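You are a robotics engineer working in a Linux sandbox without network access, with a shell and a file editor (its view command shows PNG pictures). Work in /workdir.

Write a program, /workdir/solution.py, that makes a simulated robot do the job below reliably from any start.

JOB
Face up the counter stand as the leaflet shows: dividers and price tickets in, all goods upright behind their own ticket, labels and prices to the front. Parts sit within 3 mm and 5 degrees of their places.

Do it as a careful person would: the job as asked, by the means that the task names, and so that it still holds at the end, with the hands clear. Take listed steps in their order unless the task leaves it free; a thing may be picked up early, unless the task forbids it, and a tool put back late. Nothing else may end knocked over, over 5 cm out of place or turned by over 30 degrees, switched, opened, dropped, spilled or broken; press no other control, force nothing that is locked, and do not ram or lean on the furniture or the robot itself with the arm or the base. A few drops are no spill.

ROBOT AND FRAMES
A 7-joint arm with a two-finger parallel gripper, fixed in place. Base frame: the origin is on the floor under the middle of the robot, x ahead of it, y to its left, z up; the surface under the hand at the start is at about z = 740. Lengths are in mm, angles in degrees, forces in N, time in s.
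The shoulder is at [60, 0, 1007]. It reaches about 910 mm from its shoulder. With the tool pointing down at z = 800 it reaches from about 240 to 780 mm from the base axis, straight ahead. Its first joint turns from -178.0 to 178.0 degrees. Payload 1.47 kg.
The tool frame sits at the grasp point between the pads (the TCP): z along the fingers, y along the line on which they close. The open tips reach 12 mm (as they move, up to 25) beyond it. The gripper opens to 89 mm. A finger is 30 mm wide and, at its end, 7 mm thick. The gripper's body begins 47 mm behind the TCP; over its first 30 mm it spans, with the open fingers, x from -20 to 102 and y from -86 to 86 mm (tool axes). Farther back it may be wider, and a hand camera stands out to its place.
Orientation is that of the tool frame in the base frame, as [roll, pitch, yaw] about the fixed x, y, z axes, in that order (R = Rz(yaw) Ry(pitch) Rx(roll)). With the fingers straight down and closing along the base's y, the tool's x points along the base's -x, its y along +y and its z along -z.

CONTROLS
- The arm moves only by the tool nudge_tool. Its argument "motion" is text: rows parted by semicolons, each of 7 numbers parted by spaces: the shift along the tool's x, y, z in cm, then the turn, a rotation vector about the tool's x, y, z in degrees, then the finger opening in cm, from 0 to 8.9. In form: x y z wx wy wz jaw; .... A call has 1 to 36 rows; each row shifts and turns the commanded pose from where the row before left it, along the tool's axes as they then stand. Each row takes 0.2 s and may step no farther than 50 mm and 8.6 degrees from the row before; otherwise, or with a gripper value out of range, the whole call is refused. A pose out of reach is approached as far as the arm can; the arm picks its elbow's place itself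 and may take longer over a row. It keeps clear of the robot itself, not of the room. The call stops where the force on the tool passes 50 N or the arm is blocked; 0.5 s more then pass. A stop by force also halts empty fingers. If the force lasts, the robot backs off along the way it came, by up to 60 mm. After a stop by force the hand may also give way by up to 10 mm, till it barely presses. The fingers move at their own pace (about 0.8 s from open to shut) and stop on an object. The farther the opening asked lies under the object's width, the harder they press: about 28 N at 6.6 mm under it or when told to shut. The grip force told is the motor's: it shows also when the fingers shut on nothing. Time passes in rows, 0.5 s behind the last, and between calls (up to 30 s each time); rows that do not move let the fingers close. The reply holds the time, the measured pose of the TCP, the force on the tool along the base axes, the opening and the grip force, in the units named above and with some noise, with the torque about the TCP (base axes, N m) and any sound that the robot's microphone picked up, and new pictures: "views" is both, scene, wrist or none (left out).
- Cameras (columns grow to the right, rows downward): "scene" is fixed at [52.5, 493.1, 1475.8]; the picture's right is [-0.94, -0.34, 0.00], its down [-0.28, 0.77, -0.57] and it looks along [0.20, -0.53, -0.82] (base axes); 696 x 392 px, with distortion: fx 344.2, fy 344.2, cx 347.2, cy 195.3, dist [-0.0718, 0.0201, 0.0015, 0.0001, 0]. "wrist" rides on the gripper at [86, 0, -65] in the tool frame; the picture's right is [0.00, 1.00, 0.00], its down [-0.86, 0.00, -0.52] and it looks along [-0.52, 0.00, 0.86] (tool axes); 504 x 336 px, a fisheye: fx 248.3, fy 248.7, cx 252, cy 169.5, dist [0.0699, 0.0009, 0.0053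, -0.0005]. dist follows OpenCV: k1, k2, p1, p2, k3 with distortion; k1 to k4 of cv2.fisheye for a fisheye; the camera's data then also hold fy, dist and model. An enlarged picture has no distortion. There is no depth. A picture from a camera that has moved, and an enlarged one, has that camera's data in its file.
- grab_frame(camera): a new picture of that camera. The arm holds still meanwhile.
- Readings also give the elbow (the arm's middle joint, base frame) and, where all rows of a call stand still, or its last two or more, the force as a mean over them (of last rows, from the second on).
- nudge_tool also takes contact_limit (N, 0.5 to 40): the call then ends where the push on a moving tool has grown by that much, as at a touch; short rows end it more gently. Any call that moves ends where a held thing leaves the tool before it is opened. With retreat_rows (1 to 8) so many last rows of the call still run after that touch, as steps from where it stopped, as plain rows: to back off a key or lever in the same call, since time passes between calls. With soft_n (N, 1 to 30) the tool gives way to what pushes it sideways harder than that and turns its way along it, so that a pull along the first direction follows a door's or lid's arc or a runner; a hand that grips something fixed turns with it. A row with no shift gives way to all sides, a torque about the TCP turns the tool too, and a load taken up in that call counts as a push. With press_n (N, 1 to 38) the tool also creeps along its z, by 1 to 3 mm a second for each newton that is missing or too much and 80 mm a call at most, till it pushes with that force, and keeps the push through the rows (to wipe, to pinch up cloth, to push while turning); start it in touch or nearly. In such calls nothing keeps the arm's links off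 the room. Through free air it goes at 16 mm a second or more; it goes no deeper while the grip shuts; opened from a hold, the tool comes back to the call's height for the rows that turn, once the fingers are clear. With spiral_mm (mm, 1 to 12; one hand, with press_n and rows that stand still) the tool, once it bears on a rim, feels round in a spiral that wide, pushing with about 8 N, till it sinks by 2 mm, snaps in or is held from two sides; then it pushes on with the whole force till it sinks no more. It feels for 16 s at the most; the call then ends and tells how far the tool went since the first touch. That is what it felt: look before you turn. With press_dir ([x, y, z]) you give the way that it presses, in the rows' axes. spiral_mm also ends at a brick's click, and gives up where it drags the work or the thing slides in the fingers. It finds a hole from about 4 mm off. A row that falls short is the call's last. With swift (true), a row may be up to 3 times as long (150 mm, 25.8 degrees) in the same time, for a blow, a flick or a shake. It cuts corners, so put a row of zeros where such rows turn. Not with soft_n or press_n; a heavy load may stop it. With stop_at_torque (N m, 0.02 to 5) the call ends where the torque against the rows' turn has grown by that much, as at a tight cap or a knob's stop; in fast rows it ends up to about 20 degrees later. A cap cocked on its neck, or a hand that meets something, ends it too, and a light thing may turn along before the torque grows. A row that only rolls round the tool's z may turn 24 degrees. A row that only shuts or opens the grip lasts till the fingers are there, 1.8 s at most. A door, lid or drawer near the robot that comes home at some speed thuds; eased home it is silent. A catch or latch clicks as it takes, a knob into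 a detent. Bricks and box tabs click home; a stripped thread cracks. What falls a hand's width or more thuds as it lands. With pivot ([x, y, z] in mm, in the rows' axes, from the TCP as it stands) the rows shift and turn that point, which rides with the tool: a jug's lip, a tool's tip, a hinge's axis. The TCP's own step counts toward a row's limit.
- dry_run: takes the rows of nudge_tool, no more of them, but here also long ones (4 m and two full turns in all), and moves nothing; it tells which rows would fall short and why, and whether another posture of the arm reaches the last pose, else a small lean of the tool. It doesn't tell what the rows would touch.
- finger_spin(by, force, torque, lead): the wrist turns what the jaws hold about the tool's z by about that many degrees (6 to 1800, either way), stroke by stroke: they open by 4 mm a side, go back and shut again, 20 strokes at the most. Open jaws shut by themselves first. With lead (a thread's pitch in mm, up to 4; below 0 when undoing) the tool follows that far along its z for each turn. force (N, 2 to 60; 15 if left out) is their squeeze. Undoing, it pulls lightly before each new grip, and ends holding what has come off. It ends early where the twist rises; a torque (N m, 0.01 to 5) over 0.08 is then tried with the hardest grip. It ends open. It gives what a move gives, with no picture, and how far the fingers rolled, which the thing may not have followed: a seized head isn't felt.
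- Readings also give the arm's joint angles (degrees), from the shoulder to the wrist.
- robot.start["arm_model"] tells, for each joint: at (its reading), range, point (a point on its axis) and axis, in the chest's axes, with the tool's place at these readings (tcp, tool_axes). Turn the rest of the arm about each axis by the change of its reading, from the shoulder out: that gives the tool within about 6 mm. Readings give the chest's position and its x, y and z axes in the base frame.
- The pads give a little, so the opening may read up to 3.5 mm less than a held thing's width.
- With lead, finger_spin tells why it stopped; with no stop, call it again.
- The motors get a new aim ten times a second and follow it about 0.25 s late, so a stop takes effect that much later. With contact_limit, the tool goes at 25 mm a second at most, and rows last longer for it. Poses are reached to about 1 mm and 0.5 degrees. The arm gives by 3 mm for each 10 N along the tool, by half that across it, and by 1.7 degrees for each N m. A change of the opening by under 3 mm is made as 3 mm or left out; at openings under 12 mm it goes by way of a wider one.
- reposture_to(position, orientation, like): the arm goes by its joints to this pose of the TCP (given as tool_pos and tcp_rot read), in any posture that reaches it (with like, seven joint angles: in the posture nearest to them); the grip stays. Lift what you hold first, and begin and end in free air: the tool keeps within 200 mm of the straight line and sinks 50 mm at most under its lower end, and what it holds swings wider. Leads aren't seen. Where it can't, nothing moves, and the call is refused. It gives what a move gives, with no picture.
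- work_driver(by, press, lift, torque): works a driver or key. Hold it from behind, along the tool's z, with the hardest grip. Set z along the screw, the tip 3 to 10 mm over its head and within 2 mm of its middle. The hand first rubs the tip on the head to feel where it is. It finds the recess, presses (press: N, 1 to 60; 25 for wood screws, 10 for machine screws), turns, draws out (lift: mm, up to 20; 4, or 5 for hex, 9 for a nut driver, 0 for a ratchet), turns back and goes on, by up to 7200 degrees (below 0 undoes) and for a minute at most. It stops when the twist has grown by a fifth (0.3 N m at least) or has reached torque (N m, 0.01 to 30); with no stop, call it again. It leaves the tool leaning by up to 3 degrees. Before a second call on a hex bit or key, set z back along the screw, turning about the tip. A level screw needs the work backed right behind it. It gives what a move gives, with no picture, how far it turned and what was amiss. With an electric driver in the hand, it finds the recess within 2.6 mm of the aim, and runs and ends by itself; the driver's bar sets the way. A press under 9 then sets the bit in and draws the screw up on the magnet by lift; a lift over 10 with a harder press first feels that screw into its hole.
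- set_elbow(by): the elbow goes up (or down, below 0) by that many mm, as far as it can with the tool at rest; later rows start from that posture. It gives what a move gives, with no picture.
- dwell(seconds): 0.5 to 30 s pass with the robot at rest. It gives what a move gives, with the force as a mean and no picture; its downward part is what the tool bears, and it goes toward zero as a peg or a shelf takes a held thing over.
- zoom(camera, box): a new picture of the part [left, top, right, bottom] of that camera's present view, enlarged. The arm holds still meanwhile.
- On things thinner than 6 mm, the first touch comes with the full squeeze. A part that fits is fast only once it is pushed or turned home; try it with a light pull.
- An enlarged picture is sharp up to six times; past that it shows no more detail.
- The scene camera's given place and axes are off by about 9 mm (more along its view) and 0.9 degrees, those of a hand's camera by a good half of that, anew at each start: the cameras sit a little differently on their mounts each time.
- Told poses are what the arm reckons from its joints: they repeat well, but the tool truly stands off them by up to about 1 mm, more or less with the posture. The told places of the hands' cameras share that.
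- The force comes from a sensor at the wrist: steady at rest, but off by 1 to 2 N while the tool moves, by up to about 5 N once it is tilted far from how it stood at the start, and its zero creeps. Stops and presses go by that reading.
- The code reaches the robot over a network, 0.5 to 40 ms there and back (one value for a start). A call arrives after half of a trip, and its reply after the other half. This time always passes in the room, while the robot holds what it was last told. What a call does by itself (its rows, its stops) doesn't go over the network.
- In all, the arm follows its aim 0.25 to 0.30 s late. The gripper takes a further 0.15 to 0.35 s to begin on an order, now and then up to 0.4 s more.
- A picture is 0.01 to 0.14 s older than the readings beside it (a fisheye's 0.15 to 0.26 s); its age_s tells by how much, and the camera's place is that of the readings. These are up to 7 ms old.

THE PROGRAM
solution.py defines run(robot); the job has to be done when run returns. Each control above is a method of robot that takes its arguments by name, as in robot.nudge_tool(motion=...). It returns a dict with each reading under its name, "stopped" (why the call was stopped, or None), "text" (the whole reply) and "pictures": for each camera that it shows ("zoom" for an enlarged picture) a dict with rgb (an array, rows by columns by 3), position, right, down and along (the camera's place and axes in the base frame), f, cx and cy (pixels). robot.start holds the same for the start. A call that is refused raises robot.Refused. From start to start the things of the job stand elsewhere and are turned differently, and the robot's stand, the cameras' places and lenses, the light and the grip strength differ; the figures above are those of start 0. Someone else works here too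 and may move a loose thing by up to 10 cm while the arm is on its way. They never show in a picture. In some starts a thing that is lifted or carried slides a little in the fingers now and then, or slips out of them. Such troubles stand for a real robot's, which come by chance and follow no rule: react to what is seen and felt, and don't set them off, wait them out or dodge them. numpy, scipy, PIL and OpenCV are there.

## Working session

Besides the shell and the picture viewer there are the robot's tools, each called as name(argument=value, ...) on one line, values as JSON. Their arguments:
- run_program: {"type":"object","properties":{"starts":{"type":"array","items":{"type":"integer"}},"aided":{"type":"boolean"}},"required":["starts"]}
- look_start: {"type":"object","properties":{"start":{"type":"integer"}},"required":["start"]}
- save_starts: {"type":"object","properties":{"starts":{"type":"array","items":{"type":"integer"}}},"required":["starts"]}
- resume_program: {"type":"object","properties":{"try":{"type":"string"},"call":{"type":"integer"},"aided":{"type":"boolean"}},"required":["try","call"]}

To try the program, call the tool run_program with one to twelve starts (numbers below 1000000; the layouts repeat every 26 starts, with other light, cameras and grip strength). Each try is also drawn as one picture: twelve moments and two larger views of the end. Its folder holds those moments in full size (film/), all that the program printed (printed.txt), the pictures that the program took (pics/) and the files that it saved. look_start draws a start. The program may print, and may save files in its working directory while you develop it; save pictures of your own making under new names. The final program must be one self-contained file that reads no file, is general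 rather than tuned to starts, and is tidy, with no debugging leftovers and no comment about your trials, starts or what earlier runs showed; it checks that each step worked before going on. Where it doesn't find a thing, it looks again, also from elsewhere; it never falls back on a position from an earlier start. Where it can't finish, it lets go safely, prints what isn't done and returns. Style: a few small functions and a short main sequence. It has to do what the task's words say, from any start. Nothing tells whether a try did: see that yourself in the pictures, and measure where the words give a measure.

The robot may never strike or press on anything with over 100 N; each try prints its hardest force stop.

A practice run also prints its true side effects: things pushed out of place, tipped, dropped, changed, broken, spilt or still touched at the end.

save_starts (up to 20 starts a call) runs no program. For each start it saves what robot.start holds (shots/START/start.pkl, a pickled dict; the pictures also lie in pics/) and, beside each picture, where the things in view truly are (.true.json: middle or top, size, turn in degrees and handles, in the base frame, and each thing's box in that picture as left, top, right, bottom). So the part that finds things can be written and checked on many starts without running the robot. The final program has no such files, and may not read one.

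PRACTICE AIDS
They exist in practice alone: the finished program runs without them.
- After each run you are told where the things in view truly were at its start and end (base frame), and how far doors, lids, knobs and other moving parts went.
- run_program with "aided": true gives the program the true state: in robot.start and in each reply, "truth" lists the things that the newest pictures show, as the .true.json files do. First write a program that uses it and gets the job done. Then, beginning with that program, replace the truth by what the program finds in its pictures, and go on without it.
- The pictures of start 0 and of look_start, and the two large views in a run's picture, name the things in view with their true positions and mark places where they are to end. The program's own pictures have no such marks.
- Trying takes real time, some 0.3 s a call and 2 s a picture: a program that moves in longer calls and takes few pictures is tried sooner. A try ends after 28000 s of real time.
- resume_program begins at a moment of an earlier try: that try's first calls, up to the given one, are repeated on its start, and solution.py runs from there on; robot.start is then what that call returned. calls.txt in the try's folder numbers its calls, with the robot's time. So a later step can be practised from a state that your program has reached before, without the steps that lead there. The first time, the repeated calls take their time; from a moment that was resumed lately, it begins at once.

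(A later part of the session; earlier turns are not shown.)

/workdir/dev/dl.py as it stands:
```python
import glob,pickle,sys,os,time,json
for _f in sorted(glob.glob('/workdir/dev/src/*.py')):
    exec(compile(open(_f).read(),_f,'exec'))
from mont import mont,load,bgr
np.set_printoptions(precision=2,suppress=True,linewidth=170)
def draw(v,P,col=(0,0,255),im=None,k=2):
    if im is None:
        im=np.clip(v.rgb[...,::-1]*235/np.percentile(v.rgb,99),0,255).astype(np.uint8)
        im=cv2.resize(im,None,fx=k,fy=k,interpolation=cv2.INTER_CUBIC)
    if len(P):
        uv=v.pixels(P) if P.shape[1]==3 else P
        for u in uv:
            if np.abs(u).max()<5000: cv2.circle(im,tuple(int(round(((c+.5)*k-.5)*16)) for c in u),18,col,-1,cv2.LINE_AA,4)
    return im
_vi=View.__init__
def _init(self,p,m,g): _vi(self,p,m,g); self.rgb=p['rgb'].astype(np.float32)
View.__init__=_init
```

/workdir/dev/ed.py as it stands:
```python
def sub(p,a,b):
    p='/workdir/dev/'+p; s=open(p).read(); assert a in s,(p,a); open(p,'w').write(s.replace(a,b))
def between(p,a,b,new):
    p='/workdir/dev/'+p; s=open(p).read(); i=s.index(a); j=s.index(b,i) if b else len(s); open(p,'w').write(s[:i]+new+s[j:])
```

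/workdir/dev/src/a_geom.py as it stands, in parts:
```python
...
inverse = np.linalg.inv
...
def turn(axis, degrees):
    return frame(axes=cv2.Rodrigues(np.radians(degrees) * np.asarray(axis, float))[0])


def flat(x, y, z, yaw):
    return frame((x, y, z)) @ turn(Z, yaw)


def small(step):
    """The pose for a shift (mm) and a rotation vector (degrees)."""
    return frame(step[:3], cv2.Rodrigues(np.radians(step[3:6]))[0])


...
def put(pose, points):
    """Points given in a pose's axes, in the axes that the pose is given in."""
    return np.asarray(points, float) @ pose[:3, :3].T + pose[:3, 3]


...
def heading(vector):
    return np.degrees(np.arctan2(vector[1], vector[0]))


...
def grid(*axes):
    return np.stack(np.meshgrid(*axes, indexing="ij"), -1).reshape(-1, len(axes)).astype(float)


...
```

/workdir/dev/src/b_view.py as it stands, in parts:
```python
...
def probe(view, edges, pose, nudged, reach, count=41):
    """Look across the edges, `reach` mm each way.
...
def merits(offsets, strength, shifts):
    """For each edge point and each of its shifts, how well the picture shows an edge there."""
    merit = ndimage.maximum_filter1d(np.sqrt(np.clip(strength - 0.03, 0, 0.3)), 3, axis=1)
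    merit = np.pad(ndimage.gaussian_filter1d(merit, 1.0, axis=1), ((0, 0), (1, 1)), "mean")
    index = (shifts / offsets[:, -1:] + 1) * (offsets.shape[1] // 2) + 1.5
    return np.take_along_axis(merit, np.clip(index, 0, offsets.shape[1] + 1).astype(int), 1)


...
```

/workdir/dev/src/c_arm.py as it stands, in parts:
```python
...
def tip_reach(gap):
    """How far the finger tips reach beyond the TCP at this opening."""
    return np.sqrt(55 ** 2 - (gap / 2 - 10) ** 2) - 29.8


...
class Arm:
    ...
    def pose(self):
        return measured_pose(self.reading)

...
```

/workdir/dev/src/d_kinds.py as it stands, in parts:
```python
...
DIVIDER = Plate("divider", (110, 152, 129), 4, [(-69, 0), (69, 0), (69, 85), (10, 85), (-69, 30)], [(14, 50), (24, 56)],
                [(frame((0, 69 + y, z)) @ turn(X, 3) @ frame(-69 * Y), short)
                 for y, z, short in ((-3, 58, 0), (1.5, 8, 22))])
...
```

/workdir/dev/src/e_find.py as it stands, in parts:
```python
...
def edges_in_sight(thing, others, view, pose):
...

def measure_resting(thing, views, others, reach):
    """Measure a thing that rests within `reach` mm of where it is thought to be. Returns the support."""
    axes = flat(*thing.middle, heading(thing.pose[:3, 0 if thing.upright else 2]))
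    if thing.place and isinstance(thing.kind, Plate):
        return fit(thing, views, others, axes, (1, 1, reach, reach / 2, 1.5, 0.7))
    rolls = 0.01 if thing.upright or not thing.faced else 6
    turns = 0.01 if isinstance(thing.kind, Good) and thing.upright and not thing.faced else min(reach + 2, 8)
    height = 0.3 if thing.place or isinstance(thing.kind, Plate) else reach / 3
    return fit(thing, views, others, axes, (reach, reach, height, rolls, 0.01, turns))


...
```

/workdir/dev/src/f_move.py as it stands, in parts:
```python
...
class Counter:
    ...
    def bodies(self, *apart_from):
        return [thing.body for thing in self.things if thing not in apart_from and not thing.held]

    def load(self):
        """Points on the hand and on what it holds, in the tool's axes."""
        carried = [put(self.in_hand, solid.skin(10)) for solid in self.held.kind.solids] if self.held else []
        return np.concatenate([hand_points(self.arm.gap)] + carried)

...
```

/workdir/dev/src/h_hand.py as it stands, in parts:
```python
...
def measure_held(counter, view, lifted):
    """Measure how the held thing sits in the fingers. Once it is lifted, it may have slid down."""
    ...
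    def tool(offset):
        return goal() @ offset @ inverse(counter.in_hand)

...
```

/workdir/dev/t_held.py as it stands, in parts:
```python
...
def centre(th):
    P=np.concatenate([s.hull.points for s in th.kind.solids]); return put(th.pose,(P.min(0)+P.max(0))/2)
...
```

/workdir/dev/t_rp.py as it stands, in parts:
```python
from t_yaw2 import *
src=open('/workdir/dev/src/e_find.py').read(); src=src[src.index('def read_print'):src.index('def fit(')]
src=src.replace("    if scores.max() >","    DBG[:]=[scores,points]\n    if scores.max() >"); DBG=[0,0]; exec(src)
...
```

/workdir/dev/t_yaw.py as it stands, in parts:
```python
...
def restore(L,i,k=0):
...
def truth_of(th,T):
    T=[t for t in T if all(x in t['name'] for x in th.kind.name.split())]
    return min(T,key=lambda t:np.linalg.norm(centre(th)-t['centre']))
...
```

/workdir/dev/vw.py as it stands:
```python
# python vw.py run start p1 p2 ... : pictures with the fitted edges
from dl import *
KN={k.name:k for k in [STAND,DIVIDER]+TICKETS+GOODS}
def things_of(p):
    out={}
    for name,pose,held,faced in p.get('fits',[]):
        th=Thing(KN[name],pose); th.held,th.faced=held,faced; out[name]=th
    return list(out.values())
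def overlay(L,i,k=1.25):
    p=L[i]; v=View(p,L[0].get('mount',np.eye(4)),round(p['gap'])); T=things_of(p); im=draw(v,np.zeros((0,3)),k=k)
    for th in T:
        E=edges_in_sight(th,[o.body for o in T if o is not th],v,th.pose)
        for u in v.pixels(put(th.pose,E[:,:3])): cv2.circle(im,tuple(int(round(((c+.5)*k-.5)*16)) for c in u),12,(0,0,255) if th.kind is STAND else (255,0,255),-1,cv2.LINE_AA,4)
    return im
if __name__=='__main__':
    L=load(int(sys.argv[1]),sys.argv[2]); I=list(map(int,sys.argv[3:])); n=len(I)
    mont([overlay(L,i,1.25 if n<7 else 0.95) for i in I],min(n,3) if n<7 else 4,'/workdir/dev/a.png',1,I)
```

```bash
cd /workdir/dev; cat t_held.py | head -20; cat t_held2.py; cat t_held8.py; sed -n 1,24p ../runs/032_start61/log.txt | cut -c1-210
```

```text
from vw import *
np.set_printoptions(precision=1,suppress=True,linewidth=200)
def centre(th):
    P=np.concatenate([s.hull.points for s in th.kind.solids]); return put(th.pose,(P.min(0)+P.max(0))/2)
def vs(th,T):
    T=[t for t in T if all(x in t['name'] for x in th.kind.name.split())]
    t=min(T,key=lambda t:np.linalg.norm(centre(th)-t['centre'])); yaw=t['yaw']-90*('ticket' in th.kind.name)
    d=(centre(th)-t['centre'])@turn(Z,yaw)[:3,:3]
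    return f"{str(d):18s} {np.degrees(np.arccos(min(1,th.pose[2,2]))):.1f}/{t['tilt']}"
if __name__=='__main__':
  L=load(21,27); M=L[0]['mount']
  for i in (16,17,18,21,22,23,26,27,28,31,32,33,37,38,39,43,44,45,49,50,51):
    p=L[i]; v=View(p,M,round(p['gap'])); T=things_of(p); st=[t.body for t in T if t.kind is STAND]; h=[t for t in T if t.held][0]
    G=grip_at((0,18,61),-90 if i<43 else 90,0,4,0).pose if i<49 else grip_at((0,0,23),90,0,3,0).pose
    out=f'{i} old {vs(h,p["truth"])}'
    for sp,z0 in (((1,1,7,1,4.5,.5),3),((2,1,7,1,4.5,.5),3)):
        th=Thing(h.kind,frame(-z0*Z)@v.tool@inverse(G)); th.held=True; pads=frame(-z0*Z)@v.tool@frame(15*Z)
        sup=fit(th,[v],st,pads,sp)
        out+=f' | {sup:.2f} {vs(th,p["truth"])}'
    print(out)
from t_yaw import *
for run,start in eval(sys.argv[1]):
    L=load(run,start); n=0
    for i in range(len(L)):
        for k,s in enumerate(L[i].get('calls',[])):
            if s['name']=='measure_held':
                c,name,args,kw=restore(L,i,k); th=c.held; S=[]
                f=fit; g=measure_held.__globals__
                def fit2(*a): r=f(*a); S.append(round(float(r),2)); return r
                g['fit']=fit2; ok=measure_held(c,*args,**kw); g['fit']=f
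                t=truth_of(th,L[i]['truth']); e=centre(th)-t['centre']; n+=1
                if not ok or len(S)>1 or np.linalg.norm(e)>2.6: print(run,start,i,th.kind.name,ok,S,vs(th,L[i]['truth']))
    print(n)
from t_held7 import *

D=[d for d in collect(RUNS) if not (d[0].startswith('31/') and int(d[0][3:])>58)]
if sys.argv[1]=='1':
    def f(c,v,s):
        OPT['any']=isinstance(c.held.kind,Good); measure_held(c,v,s)
else: f=measure_held
test(D,f)
    66 #49   p13   SURVEY 16
    98 #52   p14     measure divider True 0.51  err [-0.   0.3  0.3] yaw 0.4 tilt 0.0/0
    98 #52   p14   PLAN divider 1 direct lean 10 side 90 tipz 52
   106 #58   p15     measure divider True 0.74 0.70  err [ 0.5 -0.3  0.3] yaw 0.2 tilt 0.0/0
   111 #60   p15     lower 0.0 off [-0.4 -0.1 -0.4] [-0.1 -0.  -0. ] F [ 0.2  0.1 -0.2] 
   114 #62   p16     held 0.81 gap 3.9 slid [ 0.5  0.8  0.3  0.   0.8 -0.1] err [ 0.2  0.7 -0.9] yaw 0.5 tilt 0.9/0
   117 #65   p17     held 0.80 gap 3.9 slid [ 0.2  0.5  1.3 -0.1  0.4 -0.3] err [ 0.1  0.1 -1. ] yaw -0.2 tilt 0.4/0
   123 #71   p18     held 0.84 gap 3.9 slid [ 0.8  0.2  0.1 -0.3 -0.5 -0.5] err [ 0.1 -0.3 -0.2] yaw 0.6 tilt 1.9/2
   123 #71   p18     stand 0.93 err [-0.8 -0.1  0.4] yaw 0.2 tilt 0.1/0
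   130 #73   p18     lower 0.0 off [-0.2 -0.6  0.3] [ 0.   0.  -0.1] F [ 0.1  0.4 -0.5] 
   130 #74   p19     held 0.58 gap 3.9 slid [-1.  -0.3 13.3 -0.5 -5.5 -0.4] err [ -1.4  -2.2 -11.8] yaw 0.2 tilt 2.0/3
   130 #74   p19     stand 0.77 err [-0.6 -0.   0.4] yaw 0.2 tilt 0.1/0
   131 #75   p19     lower 32.4 off [  7.1  -0.1 -31.8] [ 0.2 -1.2 -0. ] F [-2.1 -3.1 -0.7] stopped in row 3: the force on the tool changed by as much a
   131 #75   p19   !! leave the divider met something on its way in 
   137 #79   p20     held 0.61 gap 3.9 slid [-0.8 -0.8 12.7  0.  -6.   0.2] err [ -2.2  -1.2 -11.9] yaw -0.1 tilt 2.3/8
   137 #79   p20     stand 0.93 err [-0.8 -0.1  0.4] yaw 0.2 tilt 0.1/0
   140 #80   p20     lower 34.8 off [ 11.8  -0.2 -32.8] [0.1 0.9 0.4] F [-0.1 -0.2  0.5] stopped in row 14: the force on the tool changed by as much 
   140 #80   p20   !! leave the divider met something on its way in 
   145 #84   p21     held 0.54 gap 3.9 slid [-0.4 -0.6 11.8 -0.  -6.5  0.2] err [ -1.9  -1.7 -10.9] yaw 0.3 tilt 2.3/9
   145 #84   p21     stand 0.93 err [-0.7 -0.4  0.4] yaw 0.2 tilt 0.1/0
   148 #85   p21     lower 35.1 off [ 11.1  -0.4 -33.3] [-0.1  0.7 -0.2] F [-0.1 -0.1  1. ] stopped in row 14: the force on the tool changed by as much 
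   148 #85   p21   !! leave the divider met something on its way in 
   153 #89   p22     held 0.54 gap 3.9 slid [-0.1 -0.6 10.9 -0.1 -7.   0.3] err [ -1.3  -1.7 -10.1] yaw 0.2 tilt 2.5/9
   153 #89   p22     stand 0.97 err [-0.7 -0.2  0.4] yaw 0.2 tilt 0.1/0
```

```bash
cd /workdir/dev; export OMP_NUM_THREADS=1 OPENBLAS_NUM_THREADS=1; cat t_held7.py | head -60; python vw.py 32 61 18 19 20
```

```text
from t_held4 import *
def strengths(view,edges,pose,poses,half=0.3):
    points = put(pose, edges[:, :3])
    pixels, scale = view.pixels(points), view.px_per_mm(points)[:, None]
    normal = unit(view.pixels(put(pose, edges[:, :3] + 0.2 * edges[:, 3:6])) - pixels)[:, ::-1] * (1, -1)
    across = view.pixels(put(pose, edges[:, :3] + 0.2 * edges[:, 6:9])) - pixels
    normal *= np.where((normal * across).sum(1) < 0, -1, 1)[:, None]
    shifts = ((view.pixels(put_each(poses, edges[:, :3])) - pixels) * normal).sum(2).T / scale
    offsets=np.linspace(-24,24,161)+0*scale
    return edge_strength(view,pixels,normal,offsets*scale,edges[:,9:]),shifts
def mh2(counter,view,slides,bonus=0.04,cap=0.4,sw=0.45,tol=3,sp=0.004):
    thing, tool = counter.held, counter.arm.pose
    OPT['any']=isinstance(thing.kind,Good) and ANYG
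    rolls = 4 if isinstance(thing.kind, Good) else 0.5
    axes = flat(*put(tool, (tip_reach(view.gap) - 9) * Z), heading(tool[:3, 1]) - 90)
    pose=tool@counter.in_hand
    steps=grid(np.arange(-1,22,0.5),np.arange(-9,9.1,0.5)); k=sw if thing.kind is DIVIDER else 0.15
    steps=steps[np.abs(steps[:,1])<=0.6+k*np.abs(steps[:,0])]
    poses=np.array([axes@small([0,0,-d,0,a,0])@inverse(axes)@pose for d,a in steps])
    E=edges_in_sight(thing,counter.bodies(),view,pose)
    S,sh=strengths(view,E,pose,poses)
    m=ndimage.gaussian_filter1d(ndimage.maximum_filter1d(np.sqrt(np.clip(S-0.03,0,cap)),tol,axis=1),1.0,axis=1)
    m=np.take_along_axis(m,np.clip(sh/0.3+80.5,0,160).astype(int),1); w=sh.std(1)**2
    merit=w@m/w.sum()-bonus*np.clip(steps[:,0]/2,0,1)-0.001*steps[:,0]-sp*np.abs(steps[:,1])
    thing.pose=poses[merit.argmax()]; DBG[:]=[steps[merit.argmax()],merit.max(),merit[(steps==0).all(1)]]
    if REFINE:
        st,s=align(functools.partial(edges_in_sight,thing,counter.bodies()),[view],lambda s:[axes@small(s)@inverse(axes)@thing.pose],(0.5,1,1,1,0.5,rolls),0)
        thing.pose=axes@small(st)@inverse(axes)@thing.pose
    counter.in_hand=inverse(tool)@thing.pose
    return True
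DBG=[]; ANYG=True; REFINE=True
def test(D,f,show=False):
    rng=np.random.default_rng(0); res={}; t0=time.time()
    for lab,c,view,t,e0 in D:
        th=c.held; h0=c.in_hand; tool=c.arm.pose
        for d in (0,4,9,17) if e0<2.5 else (0,):
            axes=flat(*put(tool,(tip_reach(view.gap)-9)*Z),heading(tool[:3,1])-90); k=0.4 if th.kind is DIVIDER else 0.1
            c.in_hand=inverse(tool)@axes@small(np.r_[rng.uniform(-.05,.05)*d,0,d,0,rng.uniform(-k,k)*d,0])@inverse(axes)@tool@h0
            ok=f(c,view,True); e=np.linalg.norm(centre(th)-t['centre']); key=(type(th.kind).__name__[0]+('t' if 'ticket' in th.kind.name else ''),d if e0<2.5 else 'real')
            res.setdefault(key,[]).append(e)
            if show and e>3: print(lab,th.kind.name,d,round(e0,1),(centre(th)-t['centre'])@axes[:3,:3],DBG[0],np.round(DBG[1],2),DBG[2].round(2).tolist())
        c.in_hand=h0
    print(' | '.join(f'{k[0]}{k[1]}: {(np.array(v)>3).sum()}/{len(v)} {np.median(v):.1f}' for k,v in sorted(res.items(),key=str)),f'{time.time()-t0:.0f}s')
if __name__=='__main__':
    D=[d for d in collect(RUNS) if not (d[0].startswith('31/') and int(d[0][3:])>58) and (sys.argv[2] in type(d[1].held.kind).__name__)]; OPT['body']=True
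    for o in eval(sys.argv[1]):
        print(o); test(D,lambda c,v,s:mh2(c,v,s,**o),len(sys.argv)>3)
```

View /workdir/dev/a.png

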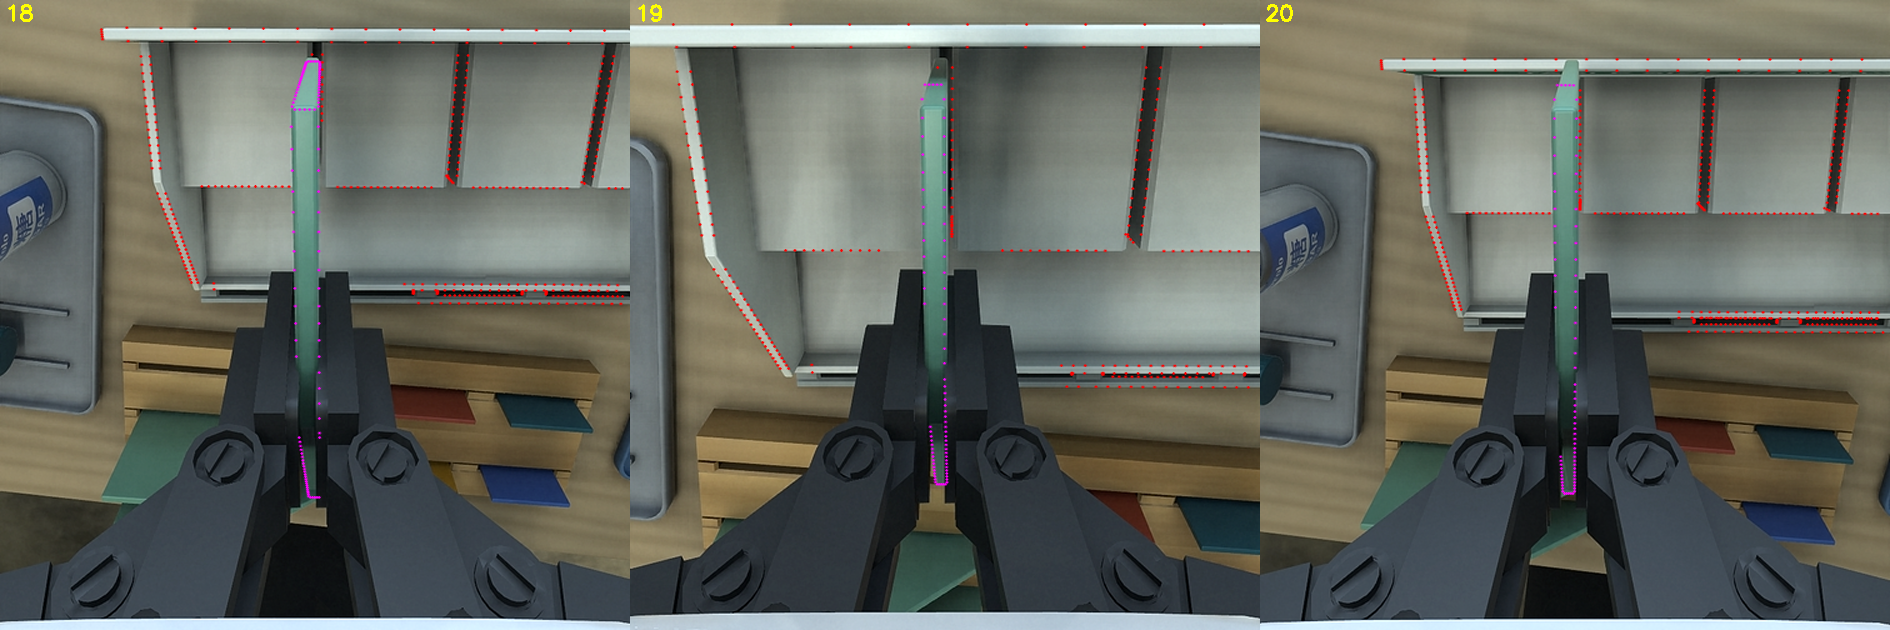

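```bash
cd /workdir/dev; export OMP_NUM_THREADS=1 OPENBLAS_NUM_THREADS=1; cat > t_sl2.py <<'E'
from t_yaw import *
L=load(32,61)
for i in (18,19):
    c,name,(view,*r),kw=restore(L,i,0); thing=c.held; tool=c.arm.pose; thing.pose=tool@c.in_hand
    axes = flat(*put(tool, (tip_reach(view.gap) - 9) * Z), heading(tool[:3, 1]) - 90)
    edges = edges_in_sight(thing, c.bodies(), view, thing.pose)
    drops, swings = grid(np.arange(-1, 22, 0.5), np.arange(-9, 9.1, 0.5)).T
    poses = np.array([axes @ small([0, 0, -drop, 0, swing, 0]) @ inverse(axes) @ thing.pose for drop, swing in zip(drops, swings)])
    offsets, strength, shifts = probe(view, edges, thing.pose, poses, 24, 161)
    M=merits(offsets, strength, shifts); w=shifts.var(1); w/=w.sum(); m=w@M
    print(i,'sign',thing.pose[:3,0]@axes[:3,1]); print((m.reshape(46,37)[::3,::2]*100).round().astype(int))
    k0=np.flatnonzero((drops==0)&(swings==0))[0]; k1=np.flatnonzero((drops==13)&(swings==-5.5))[0]
    key=[tuple(e) for e in np.c_[edges[:,3:9]].round(1)]
    for g in sorted(set(key)):
        s=np.array([k==g for k in key]); print(edges[s,:3].mean(0),np.array(g[:3]),s.sum(),f'w {w[s].sum():.2f} true {M[s,k0].mean():.2f} false {M[s,k1].mean():.2f} shift {shifts[s,k1].mean():.1f}', edges[s,9:].mean(0))
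E
python t_sl2.py
```

```text
18 sign 0.9999918082628606
[[11 10 40 20 17  5 35 33 42 19 27  9  2  6  5  7 14  8 29]
 [ 7 40 36 18  3 33 30 40 22 30 14  4  3  7  6 12  9 17 38]
 [37 40 18  5 31 31 37 26 31 12 10  3  7  3 11 12  8 34 35]
 [40 17 13 19 33 35 32 25 13 12  9  7  1  8 17  6 25 35 19]
 [17 15 10 34 31 38 15 21 10  8 12  5  5 14 12 15 35 24 11]
 [17  4 34 30 39 14 25  8  5  8 13  4 10 12 11 33 28 10 18]
 [ 3 33 29 38 23 26  7  3  5 12  7 10 14  7 28 33 15 13 13]
 [31 31 34 31 23  9  6  1  9  8 13 16  9 21 37 19  7 11 20]
 [34 33 36 18 20  7  1  4  8 12 18 11 12 36 31 10 14 12 21]
 [31 38 14 25  7  2  2  6  5 16 19  9 32 35 15 12  9 18 20]
 [38 18 27  6  2  1  6  1 11 20 13 22 36 21  9 11 16 17 20]
 [24 26  9  4  1  6  2  7 17 16 21 37 30 10 16 12 18 17 20]
 [23 14  5  1  5  4  4 13 14 14 37 33 14 15 12 18 16 17 20]
 [20  6  2  2  6  2  8 14 10 32 39 17 11 14 19 17 16 17 20]
 [ 7  2  2  7  2  8 15 10 24 41 28 10 16 16 19 17 16 17 20]
 [ 3  1  6  2  7 14 10 13 37 35 13 16 12 22 19 17 16 17 20]]
[-2.  39.5 85. ] [ 0. -1.  0.] 17 w 0.00 true 0.38 false 0.11 shift -0.6 [ 0.7 -0.7  0. ]
[ -2.  -29.5  57.5] [ 0.  -0.8 -0.6] 24 w 0.04 true 0.47 false 0.16 shift -1.1 [ 0.1 -0.1  0. ]
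[-2.  69.  42.5] [0. 0. 1.] 22 w 0.01 true 0.31 false 0.14 shift -0.6 [ 0.7 -0.7  0. ]
[ 2.  69.  42.5] [0. 0. 1.] 22 w 0.00 true 0.33 false 0.33 shift -0.1 [ 0.7 -0.7  0. ]
[ 2.  46.2 85. ] [0. 1. 0.] 13 w 0.00 true 0.39 false 0.39 shift -0.1 [ 0.7 -0.7  0. ]
[  0. -69.  30.] [1. 0. 0.] 5 w 0.70 true 0.35 false 0.08 shift -1.9 [0. 0. 0.]
[ 0. 69.  0.] [1. 0. 0.] 5 w 0.19 true 0.17 false 0.00 shift -5.1 [ 0.7 -0.7  0. ]
[ 0. 69. 85.] [1. 0. 0.] 5 w 0.05 true 0.23 false 0.03 shift 4.0 [0. 0. 0.]
19 sign 0.9999737604793242
[[ 5  2  2  4  6  6  3  6  7  3  4 31 18  4  3  2  2  2  1]
 [ 2  2  2  5  7  6  4  8  3  4 29 29  2  5  3  2  2  1  1]
 [ 3  3  3  6  8  6  8  3  3 20 34  4  3  5  2  2  1  1  1]
 [ 3  3  3  7  8 11  4  3 13 35 13  3  3  4  2  2  1  1  1]
 [ 3  3  4  6 11  9  3  4 32 19  4  4  2  3  2  1  1  1  1]
 [ 3  3  4 10 13  5  4 29 30  3  5  4  2  4  1  1  1  1  1]
 [ 4  5  6 13  8  5 19 33  3  3  4  3  2  3  1  1  1  1  1]
 [ 5  4 10  8  8 15 34 12  2  4  3  3  3  3  1  1  1  1  1]
 [ 4  8  7  8 12 34 19  2  3  2  2  3  2  3  1  1  1  1  1]
 [ 7  8  6  8 34 25  3  3  2  1  3  3  2  4  2  1  1  1  3]
 [ 9  4  5 29 37  5  3  3  1  1  2  3  3  4  2  1  1  3  3]
 [ 3  3 21 39 11  3  4  2  1  2  2  3  3  4  2  1  1  3  3]
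 [ 3 13 36 23  7  4  2  1  2  1  2  3  3  4  2  1  3  3  3]
 [ 4 32 28  7  8  3  2  2  2  2  2  2  3  5  2  3  3  3  3]
 [29 30  7  8  7  3  2  2  2  2  2  2  3  4  2  3  3  3  2]
 [33  7  6  8  6  3  3  2  2  2  2  2  3  4  4  3  3  2  2]]
[-2.  46.2 85. ] [ 0. -1.  0.] 13 w 0.00 true 0.45 false 0.22 shift -0.9 [ 0.7 -0.7  0. ]
[ -2.  -37.6  51.9] [ 0.  -0.8 -0.6] 19 w 0.05 true 0.38 false 0.26 shift -1.2 [ 0.7 -0.7  0. ]
[-2.  69.  42.5] [0. 0. 1.] 22 w 0.02 true 0.32 false 0.21 shift -0.9 [ 0.7 -0.7  0. ]
[ 2.  69.  42.5] [0. 0. 1.] 22 w 0.00 true 0.26 false 0.25 shift 0.1 [ 0.7 -0.7  0. ]
[  2.  -10.2  71. ] [0.  0.8 0.6] 12 w 0.00 true 0.38 false 0.26 shift 0.3 [ 0.7 -0.7  0. ]
[ 2.  39.5 85. ] [0. 1. 0.] 17 w 0.00 true 0.41 false 0.42 shift 0.1 [ 0.7 -0.7  0. ]
[  0. -69.  30.] [1. 0. 0.] 5 w 0.69 true 0.00 false 0.31 shift -2.0 [ 0.7 -0.7  0. ]
[ 0. 69.  0.] [1. 0. 0.] 5 w 0.18 true 0.00 false 0.26 shift -5.2 [ 0.7 -0.7  0. ]
[ 0. 69. 85.] [1. 0. 0.] 5 w 0.05 true 0.29 false 0.34 shift 3.7 [0. 0. 0.]
```

```bash
cd /workdir/dev; export OMP_NUM_THREADS=1 OPENBLAS_NUM_THREADS=1; cat > t_seq.py <<'E'
# held sequences from logs, replayed
from t_yaw import *
def collect():
    S=[]
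    for f in sorted(glob.glob('/workdir/runs/0[2-9]*/log.pkl')):
        run,start=map(int,f.split('/')[-2].split('_start'))
        if run<24: continue
        L=load(run,start)
        if not L or 'mount' not in L[0]: continue
        bumps={int(m) for m in re.findall(r'p(\d+) +!! leave the \D+ met',open(f[:-3]+'txt').read())}
        seq=None; last=-9
        for i in range(len(L)):
            for k,s in enumerate(L[i].get('calls',[])):
                if s['name']=='measure_held' and L[i]['truth']:
                    c,name,args,kw=restore(L,i,k)
                    if i-last>1: seq=[]; S.append(seq)
                    last=i
                    if seq is not None:
                        p={k:v for k,v in L[i].items() if k not in('calls','fits','rgb','start')}; p['rgb']=L[i]['rgb']
                        seq.append(dict(id=(run,start,i),p=p,M=L[0]['mount'],s=s,t=truth_of(c.held,L[i]['truth'])))
                    if i in bumps: seq=None
    return S
import re
if __name__=='__main__':
    S=collect()
    for name in ('divider','ticket','jar','bottle'):
        A=[s for s in S if s and name in next(t[0] for t in s[0]['s']['things'] if t[3])]; print(name,len(A),sum(map(len,A))); pickle.dump(A,open(f'/tmp/seq_{name}.pkl','wb'))
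E
python t_seq.py
cat > t_seq2.py <<'E'
from t_yaw import *
def build(d):
    L={0:{'mount':d['M']}}; L=collections.defaultdict(lambda:dict(d['p'],calls=[d['s']],mount=d['M'])); c,name,args,kw=restore(L,1,0); return c,args[0]
def replay(A,f,show=2.6,fake=0):
    E=[]
    for seq in A:
        h=None; out=[]; bad=False
        for n,d in enumerate(seq):
            if 'c' not in d: d['c']=build(d)
            c,view=d['c']; th=c.held; c.in_hand=d['s']['in_hand'] if h is None else h
            if n==1 and fake:
                tool=c.arm.pose; axes=flat(*put(tool,(tip_reach(view.gap)-9)*Z),heading(tool[:3,1])-90); sg=np.sign((tool@h)[:3,0]@axes[:3,1])*(th.kind is DIVIDER)
                c.in_hand=inverse(tool)@axes@small(np.r_[0,0,fake,0,-sg*fake*0.37*(d['id'][2]%3>0),0])@inverse(axes)@tool@h
            f(c,view,n>0); h=c.in_hand; t=d['t']
            e=(centre(th)-t['centre'])@turn(Z,heading(th.pose[:3,0]))[:3,:3]; tl=np.degrees(np.arccos(min(1,th.pose[2,2])))
            E.append((np.linalg.norm(e),abs(tl-t['tilt']),n)); out.append(f"{e} {tl:.1f}/{t['tilt']}"); bad|=E[-1][0]>show or E[-1][1]>show
        if bad and show<50: print(seq[0]['id'],' | '.join(out))
    E=np.array(E); E=E[E[:,2]>0]
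    return f"n {len(E)} pos rms {np.sqrt((np.minimum(E[:,0],5)**2).mean()):.2f} >3: {(E[:,0]>3).sum()} tilt rms {np.sqrt((np.minimum(E[:,1],4)**2).mean()):.2f} >2: {(E[:,1]>2).sum()}"
import collections
if __name__=='__main__':
    for name in sys.argv[1:]:
        A=pickle.load(open(f'/tmp/seq_{name}.pkl','rb')); print(name,replay(A,measure_held))
E
time python t_seq2.py divider
```

```text
divider 47 182
ticket 53 203
jar 60 224
bottle 104 406
(24, 30, 37) [-0.2 -1.2 -1. ] 0.7/0 | [-0.7 -1.  -0.8] 0.3/0 | [ 0.  -0.5 -0.5] 3.6/3 | [ 0.9  1.2 -7. ] 6.1/2
(29, 27, 19) [-0.2 -1.4 -0.9] 0.2/0 | [ 0.2 -1.2 -1.2] 0.7/0 | [ 1.2 -0.2 -2.3] 10.5/9 | [ 1.5 -1.6 -1. ] 4.6/4
(32, 61, 16) [ 0.2  0.7 -0.9] 0.9/0 | [ 0.1  0.1 -1. ] 0.4/0 | [ 0.  -0.3 -0.2] 1.9/2 | [ -1.4  -2.2 -11.8] 2.0/3
(32, 61, 76) [ 0.9 -8.9 -7.4] 0.5/7 | [  0.1  -7.1 -21. ] 3.5/7 | [ -0.4  -7.  -20.7] 3.9/7
(32, 61, 89) [ 0.4  0.8 -1.1] 0.7/0 | [ 0.3  0.8 -1. ] 0.6/0 | [ -1.3   0.9 -23.6] 7.1/2 | [ -1.   -0.5 -23.4] 2.9/2
divider n 135 pos rms 1.56 >3: 6 tilt rms 0.89 >2: 5
real	0m12.383s
user	0m11.272s
sys	0m1.108s
```

```bash
cd /workdir/dev; export OMP_NUM_THREADS=1 OPENBLAS_NUM_THREADS=1; cat > t_seq3.py <<'E'
from t_seq2 import *
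G=measure_held.__globals__
def mk(wt='var',pd=0.001,p0=0.01,ps=0.004,tol=3,band=0.6,anyc=False,soft=0):
    def slide(thing, view, others, axes):
        edges = edges_in_sight(thing, others, view, thing.pose)
        if anyc: edges[:,9:]=0
        drops, swings = grid(np.arange(-1, 22, 0.5), np.arange(-9, 9.1, 0.5)).T
        nose=swings*np.sign(thing.pose[:3,0]@axes[:3,1]); k=0.5 if thing.kind is DIVIDER else 0.15
        out=np.maximum(np.maximum(nose-k*np.abs(drops),-nose-0.15*np.abs(drops)),0)
        likely = out<=(band if not soft else 9)
        drops, swings,out = drops[likely], swings[likely],out[likely]
        poses = np.array([axes @ small([0, 0, -drop, 0, swing, 0]) @ inverse(axes) @ thing.pose for drop, swing in zip(drops, swings)])
        if len(edges):
            offsets, strength, shifts = probe(view, edges, thing.pose, poses, 24, 161)
            sd=shifts.std(1); w={'var':sd**2,'std':sd,'c1':np.minimum(sd,1)**2,'c2':np.minimum(sd,2)**2,'c3':np.minimum(sd,3)**2}[wt]
            merit = np.average(merits(offsets, strength, shifts), 0, w)
            thing.pose = poses[np.argmax(merit - p0 * np.clip(drops, 0, 2) - pd * drops - ps * np.abs(swings)-soft*out)]
    return slide
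name=sys.argv[1]; A=[s for s in pickle.load(open(f'/tmp/seq_{name}.pkl','rb')) if s[0]['id']!=(32,61,76)]
for o in eval(sys.argv[2]):
    G['slide']=mk(**o); print(o,*[f'\n   {fake}: '+replay(A,measure_held,float(sys.argv[3]) if len(sys.argv)>3 else 99,fake) for fake in (0,5,13)],flush=True)
E
(python t_seq3.py divider "[{},dict(wt='std'),dict(wt='c2'),dict(wt='c1')]" > o1.txt & python t_seq3.py divider "[dict(pd=.004),dict(wt='std',pd=.004),dict(wt='c2',pd=.004),dict(wt='c2',pd=.003,soft=0.03)]" > o2.txt; wait); cat o1.txt o2.txt
```

```text
{} 
   0: n 133 pos rms 1.51 >3: 5 tilt rms 0.85 >2: 4 
   5: n 133 pos rms 1.73 >3: 8 tilt rms 1.05 >2: 6 
   13: n 133 pos rms 3.12 >3: 46 tilt rms 1.79 >2: 29
{'wt': 'std'} 
   0: n 133 pos rms 1.33 >3: 2 tilt rms 0.71 >2: 2 
   5: n 133 pos rms 1.58 >3: 5 tilt rms 0.97 >2: 4 
   13: n 133 pos rms 2.44 >3: 25 tilt rms 1.70 >2: 37
{'wt': 'c2'} 
   0: n 133 pos rms 1.46 >3: 5 tilt rms 0.77 >2: 3 
   5: n 133 pos rms 1.67 >3: 7 tilt rms 1.02 >2: 6 
   13: n 133 pos rms 2.45 >3: 25 tilt rms 1.71 >2: 38
{'wt': 'c1'} 
   0: n 133 pos rms 1.23 >3: 1 tilt rms 0.68 >2: 1 
   5: n 133 pos rms 1.55 >3: 5 tilt rms 0.98 >2: 5 
   13: n 133 pos rms 2.53 >3: 28 tilt rms 1.72 >2: 38
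{'pd': 0.004} 
   0: n 133 pos rms 1.31 >3: 2 tilt rms 0.73 >2: 2 
   5: n 133 pos rms 1.56 >3: 5 tilt rms 0.94 >2: 4 
   13: n 133 pos rms 3.07 >3: 44 tilt rms 1.71 >2: 27
{'wt': 'std', 'pd': 0.004} 
   0: n 133 pos rms 1.17 >3: 0 tilt rms 0.66 >2: 1 
   5: n 133 pos rms 1.46 >3: 3 tilt rms 0.93 >2: 3 
   13: n 133 pos rms 2.54 >3: 28 tilt rms 1.61 >2: 34
{'wt': 'c2', 'pd': 0.004} 
   0: n 133 pos rms 1.29 >3: 2 tilt rms 0.69 >2: 2 
   5: n 133 pos rms 1.53 >3: 4 tilt rms 0.95 >2: 5 
   13: n 133 pos rms 2.40 >3: 23 tilt rms 1.71 >2: 40
{'wt': 'c2', 'pd': 0.003, 'soft': 0.03} 
   0: n 133 pos rms 1.22 >3: 0 tilt rms 0.65 >2: 1 
   5: n 133 pos rms 1.50 >3: 3 tilt rms 0.90 >2: 4 
   13: n 133 pos rms 2.59 >3: 30 tilt rms 1.77 >2: 40
```

```bash
cd /workdir/dev; export OMP_NUM_THREADS=1 OPENBLAS_NUM_THREADS=1; sed -i 's/for fake in (0,5,13)\]/for fake in (eval(sys.argv[4]) if len(sys.argv)>4 else (0,5,13))]/' t_seq3.py; python t_seq3.py divider "[dict(wt='std',pd=.003)]" 3 "(13,)" | cut -c1-170
```

```text
(24, 27, 16) [ 0.  -0.7 -0.9] 0.1/0 | [-0.6 -1.6 -2.2] 2.7/0 | [ 1.2 -1.1 -2.4] 5.4/2 | [ 1.5 -1.1 -2.1] 3.8/1
(24, 30, 21) [-0.2 -1.7  0.7] 0.2/0 | [ 0.5 -1.4 -1.1] 2.4/0 | [ 0.5 -1.2 -1.6] 7.3/4 | [ 0.6 -1.2 -2.4] 5.8/3
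(24, 30, 37) [-0.2 -1.2 -1. ] 0.7/0 | [-0.6 -1.8 -2.8] 0.5/0 | [ 0.  -1.1 -2.5] 4.0/3 | [ 0.8 -0.8 -3.1] 3.3/2
(29, 27, 19) [-0.2 -1.4 -0.9] 0.2/0 | [ 0.3 -1.8 -2.8] 2.9/0 | [ 1.2 -0.7 -3. ] 12.2/9 | [ 1.5 -2.2 -1.6] 6.4/4
(29, 27, 27) [ 0.1 -1.1  0.1] 0.2/0 | [ 0.1 -1.8 -1.9] 2.5/0 | [ 1.  -0.8 -2.6] 6.7/4 | [ 1.2 -1.9 -2.3] 5.7/3
(29, 30, 24) [-0.6 -0.9  0.3] 0.2/0 | [-0.  -3.5 31.2] 4.4/0
(30, 30, 16) [-0.2 -1.5 -0.9] 0.4/0 | [ 0.3 -3.2  5.4] 4.8/0 | [ 0.6 -3.1  7.3] 3.6/2 | [ 1.7 -2.7  6.9] 3.4/2
(30, 30, 24) [-0.3 -1.3  0.3] 0.2/0 | [ 0.2 -1.6 -1.2] 2.4/0 | [ 0.6 -0.8 -1.8] 5.3/2 | [ 0.6 -0.7 -2.2] 4.9/2
(30, 31, 16) [0.6 0.  0.1] 0.1/0 | [ 0.2 -0.9  8.2] 4.7/0 | [ -0.1   0.6 -16.8] 7.7/3 | [ -0.2   1.7 -15.8] 7.7/3
(30, 31, 24) [-0.4 -0.2 -0.3] 0.2/0 | [-0.3 -1.1 -4.7] 1.0/0 | [-0.3 -1.2 -1.1] 4.1/4 | [-0.4 -1.1 -1. ] 2.5/3
(30, 33, 24) [-0.4 -0.9 -0.1] 0.3/0 | [ 0.  -2.3 -1. ] 1.2/0 | [-0.5 -1.9 -2.3] 4.7/4 | [-0.  -1.7 -1.3] 1.8/2
(32, 55, 16) [ 1.2 -1.7 -0.5] 0.3/0 | [ 1.9 -1.8 -2.4] 2.5/0 | [ 1.5 -0.1 -2.2] 6.4/3 | [ 1.4 -0.2 -2.7] 5.3/2
(32, 60, 16) [-0.4  0.5  0.1] 0.3/0 | [ 0.8 -2.1  5.4] 4.8/0 | [-0.  -2.4  5.6] 2.9/3 | [ 0.2 -2.   5.5] 2.6/3
(32, 61, 89) [ 0.4  0.8 -1.1] 0.7/0 | [ 0.3  0.5 -1.9] 0.4/0 | [ -1.3   0.7 -24. ] 7.0/2 | [ -1.   -0.7 -23.8] 2.8/2
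(32, 62, 16) [0.3 0.1 0.3] 0.2/0 | [ 0.9 -1.5  9. ] 4.7/1 | [-0.1 -2.5  5.5] 1.9/3 | [ 0.8 -3.6  5.9] 2.7/2
{'wt': 'std', 'pd': 0.003} 
   13: n 133 pos rms 2.47 >3: 25 tilt rms 1.70 >2: 36
```

```bash
cd /workdir/dev; export OMP_NUM_THREADS=1 OPENBLAS_NUM_THREADS=1; O="[{},dict(wt='std'),dict(wt='std',pd=.004),dict(wt='std',pd=.004,soft=0.03)]"; ( (python t_seq3.py ticket "$O"; python t_seq3.py jar "$O"; python t_seq3.py divider "[dict(wt='std',pd=.004,soft=0.03)]") > o1.txt & python t_seq3.py bottle "$O" > o2.txt; wait); cat o1.txt o2.txt
```

```text
{} 
   0: n 150 pos rms 1.08 >3: 1 tilt rms 0.52 >2: 0 
   5: n 150 pos rms 1.09 >3: 1 tilt rms 0.53 >2: 0 
   13: n 150 pos rms 1.24 >3: 3 tilt rms 0.55 >2: 0
{'wt': 'std'} 
   0: n 150 pos rms 1.03 >3: 0 tilt rms 0.50 >2: 0 
   5: n 150 pos rms 1.02 >3: 0 tilt rms 0.53 >2: 0 
   13: n 150 pos rms 1.16 >3: 2 tilt rms 0.57 >2: 0
{'wt': 'std', 'pd': 0.004} 
   0: n 150 pos rms 1.03 >3: 0 tilt rms 0.51 >2: 0 
   5: n 150 pos rms 1.03 >3: 0 tilt rms 0.54 >2: 0 
   13: n 150 pos rms 1.22 >3: 3 tilt rms 0.56 >2: 0
{'wt': 'std', 'pd': 0.004, 'soft': 0.03} 
   0: n 150 pos rms 1.03 >3: 0 tilt rms 0.44 >2: 0 
   5: n 150 pos rms 1.04 >3: 0 tilt rms 0.50 >2: 0 
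   13: n 150 pos rms 1.24 >3: 3 tilt rms 0.55 >2: 0
{} 
   0: n 164 pos rms 1.18 >3: 2 tilt rms 0.44 >2: 0 
   5: n 164 pos rms 1.18 >3: 2 tilt rms 0.43 >2: 0 
   13: n 164 pos rms 1.18 >3: 2 tilt rms 0.46 >2: 0
{'wt': 'std'} 
   0: n 164 pos rms 1.17 >3: 2 tilt rms 0.45 >2: 0 
   5: n 164 pos rms 1.17 >3: 2 tilt rms 0.45 >2: 0 
   13: n 164 pos rms 1.18 >3: 2 tilt rms 0.44 >2: 0
{'wt': 'std', 'pd': 0.004} 
   0: n 164 pos rms 1.17 >3: 2 tilt rms 0.44 >2: 0 
   5: n 164 pos rms 1.17 >3: 2 tilt rms 0.44 >2: 0 
   13: n 164 pos rms 1.18 >3: 2 tilt rms 0.44 >2: 0
{'wt': 'std', 'pd': 0.004, 'soft': 0.03} 
   0: n 164 pos rms 1.17 >3: 2 tilt rms 0.43 >2: 0 
   5: n 164 pos rms 1.17 >3: 2 tilt rms 0.44 >2: 0 
   13: n 164 pos rms 1.18 >3: 2 tilt rms 0.43 >2: 0
{'wt': 'std', 'pd': 0.004, 'soft': 0.03} 
   0: n 133 pos rms 1.21 >3: 0 tilt rms 0.63 >2: 1 
   5: n 133 pos rms 1.50 >3: 3 tilt rms 0.88 >2: 4 
   13: n 133 pos rms 2.53 >3: 28 tilt rms 1.59 >2: 33bash:  6861 Killed                     python t_seq3.py bottle "$O" > o2.txt
```

```bash
cd /workdir/dev; export OMP_NUM_THREADS=1 OPENBLAS_NUM_THREADS=1; python - <<'E'
from ed import *
between('src/e_find.py','def slide','def measure_resting','''def slide(thing, view, others, axes):
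    """Let a held thing slide down, and swing about the y of these axes, as far as the picture suggests.

    Long slides and wide swings are unlikely, except that a divider's nose sinks as it slides."""
    edges = edges_in_sight(thing, others, view, thing.pose)
    if not len(edges):
        return
    drops, swings = grid(np.arange(-1, 22, 0.5), np.arange(-9, 9.1, 0.5)).T
    poses = np.array([axes @ small([0, 0, -drop, 0, swing, 0]) @ inverse(axes) @ thing.pose
                      for drop, swing in zip(drops, swings)])
    nose_down = (thing.kind is DIVIDER) & (swings * (thing.pose[:3, 0] @ axes[:3, 1]) > 0)
    odd_swing = np.maximum(np.abs(swings) - np.abs(drops) * np.where(nose_down, 0.5, 0.15), 0)
    doubt = 0.01 * np.clip(drops, 0, 2) + 0.004 * (drops + np.abs(swings)) + 0.03 * odd_swing
    offsets, strength, shifts = probe(view, edges, thing.pose, poses, 24, 161)
    thing.pose = poses[np.argmax(np.average(merits(offsets, strength, shifts), 0, shifts.std(1)) - doubt)]


''')
E
free -g | head -2; cat > t_seq4.py <<'E'
from t_seq2 import *
A=pickle.load(open(f'/tmp/seq_{sys.argv[1]}.pkl','rb'))[::int(sys.argv[2])]
for fake in (0,13): print(fake,replay(A,measure_held,3,fake))
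E
python t_seq4.py bottle 2 | cut -c1-200
```

```text
               total        used        free      shared  buff/cache   available
Mem:               3           0           3           0           0           3
(32, 61, 402) [ -6.9   8.3 -16.9] 90.3/106 | [ -6.9   8.2 -16.3] 90.2/106 | [ 13.4 -12.1  -7.9] 0.7/15 | [ 13.9 -12.2  -8.2] 0.7/15
(32, 62, 149) [ 0.3 -0.3 -1.2] 90.2/90 | [ 0.4  0.1 -1.1] 90.5/90 | [-2.   3.6 -0.1] 0.2/1 | [-1.6  2.7  0.7] 0.7/0
0 n 153 pos rms 1.41 >3: 5 tilt rms 0.70 >2: 3
(29, 27, 103) [-0.9  0.3 -0.9] 0.3/0 | [-1.   0.  13.1] 0.4/0 | [-0.2  0.1  0.1] 0.9/0 | [-0.7 -0.3 -0.2] 0.5/1
(30, 32, 130) [ 0.5 -0.2 -0.9] 0.1/0 | [ 0.6 -0.6 13.2] 0.1/0 | [ 0.1 -0.5 -0.3] 0.4/0 | [-0.   0.4 -0.6] 0.7/0
(30, 33, 96) [-0.5 -0.2 -0.1] 0.1/0 | [ 0.1  0.  10.2] 0.2/0 | [ 0.1 -0.   0.4] 0.7/0 | [-0.2 -0.1  0.5] 0.2/0
(32, 61, 256) [ 0.  -0.4  0.1] 0.3/0 | [-0.2 -1.1 14.8] 0.3/0 | [-0.3 -0.4 20.6] 0.3/0 | [ 0.3 -0.7 21.5] 0.5/1
(32, 61, 272) [-1.2 -0.2 -0. ] 0.5/0 | [-1.2 -0.1 14.2] 0.5/0 | [-1.2  0.4 14.6] 0.6/0 | [-1.6 -0.5 12.9] 0.4/0
(32, 61, 302) [-0.2 -0.2  0.1] 0.4/0 | [-0.3 -0.9 14.3] 0.3/0 | [-0.2 -0.9  0.3] 0.2/0 | [-0.4 -0.4  0.7] 0.4/0
(32, 61, 316) [-0.2 -0.4  0.1] 0.2/0 | [-0.  -0.  14.3] 0.6/0 | [-0.3 -0.1  1.1] 0.2/0 | [-0.4 -0.3  0.9] 0.2/0
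(32, 61, 402) [ -6.9   8.3 -16.9] 90.3/106 | [-7.4  8.  -3.2] 90.1/106 | [ 0.9 -7.6 -8.4] 1.0/15 | [ 1.5 -7.2 -8.6] 1.8/15
(32, 62, 149) [ 0.3 -0.3 -1.2] 90.2/90 | [ 0.4  0.1 -1.3] 90.8/90 | [-1.9  3.3 -0.2] 0.1/1 | [-1.1  2.2 -1.3] 1.4/0
13 n 153 pos rms 1.95 >3: 15 tilt rms 0.73 >2: 3
```

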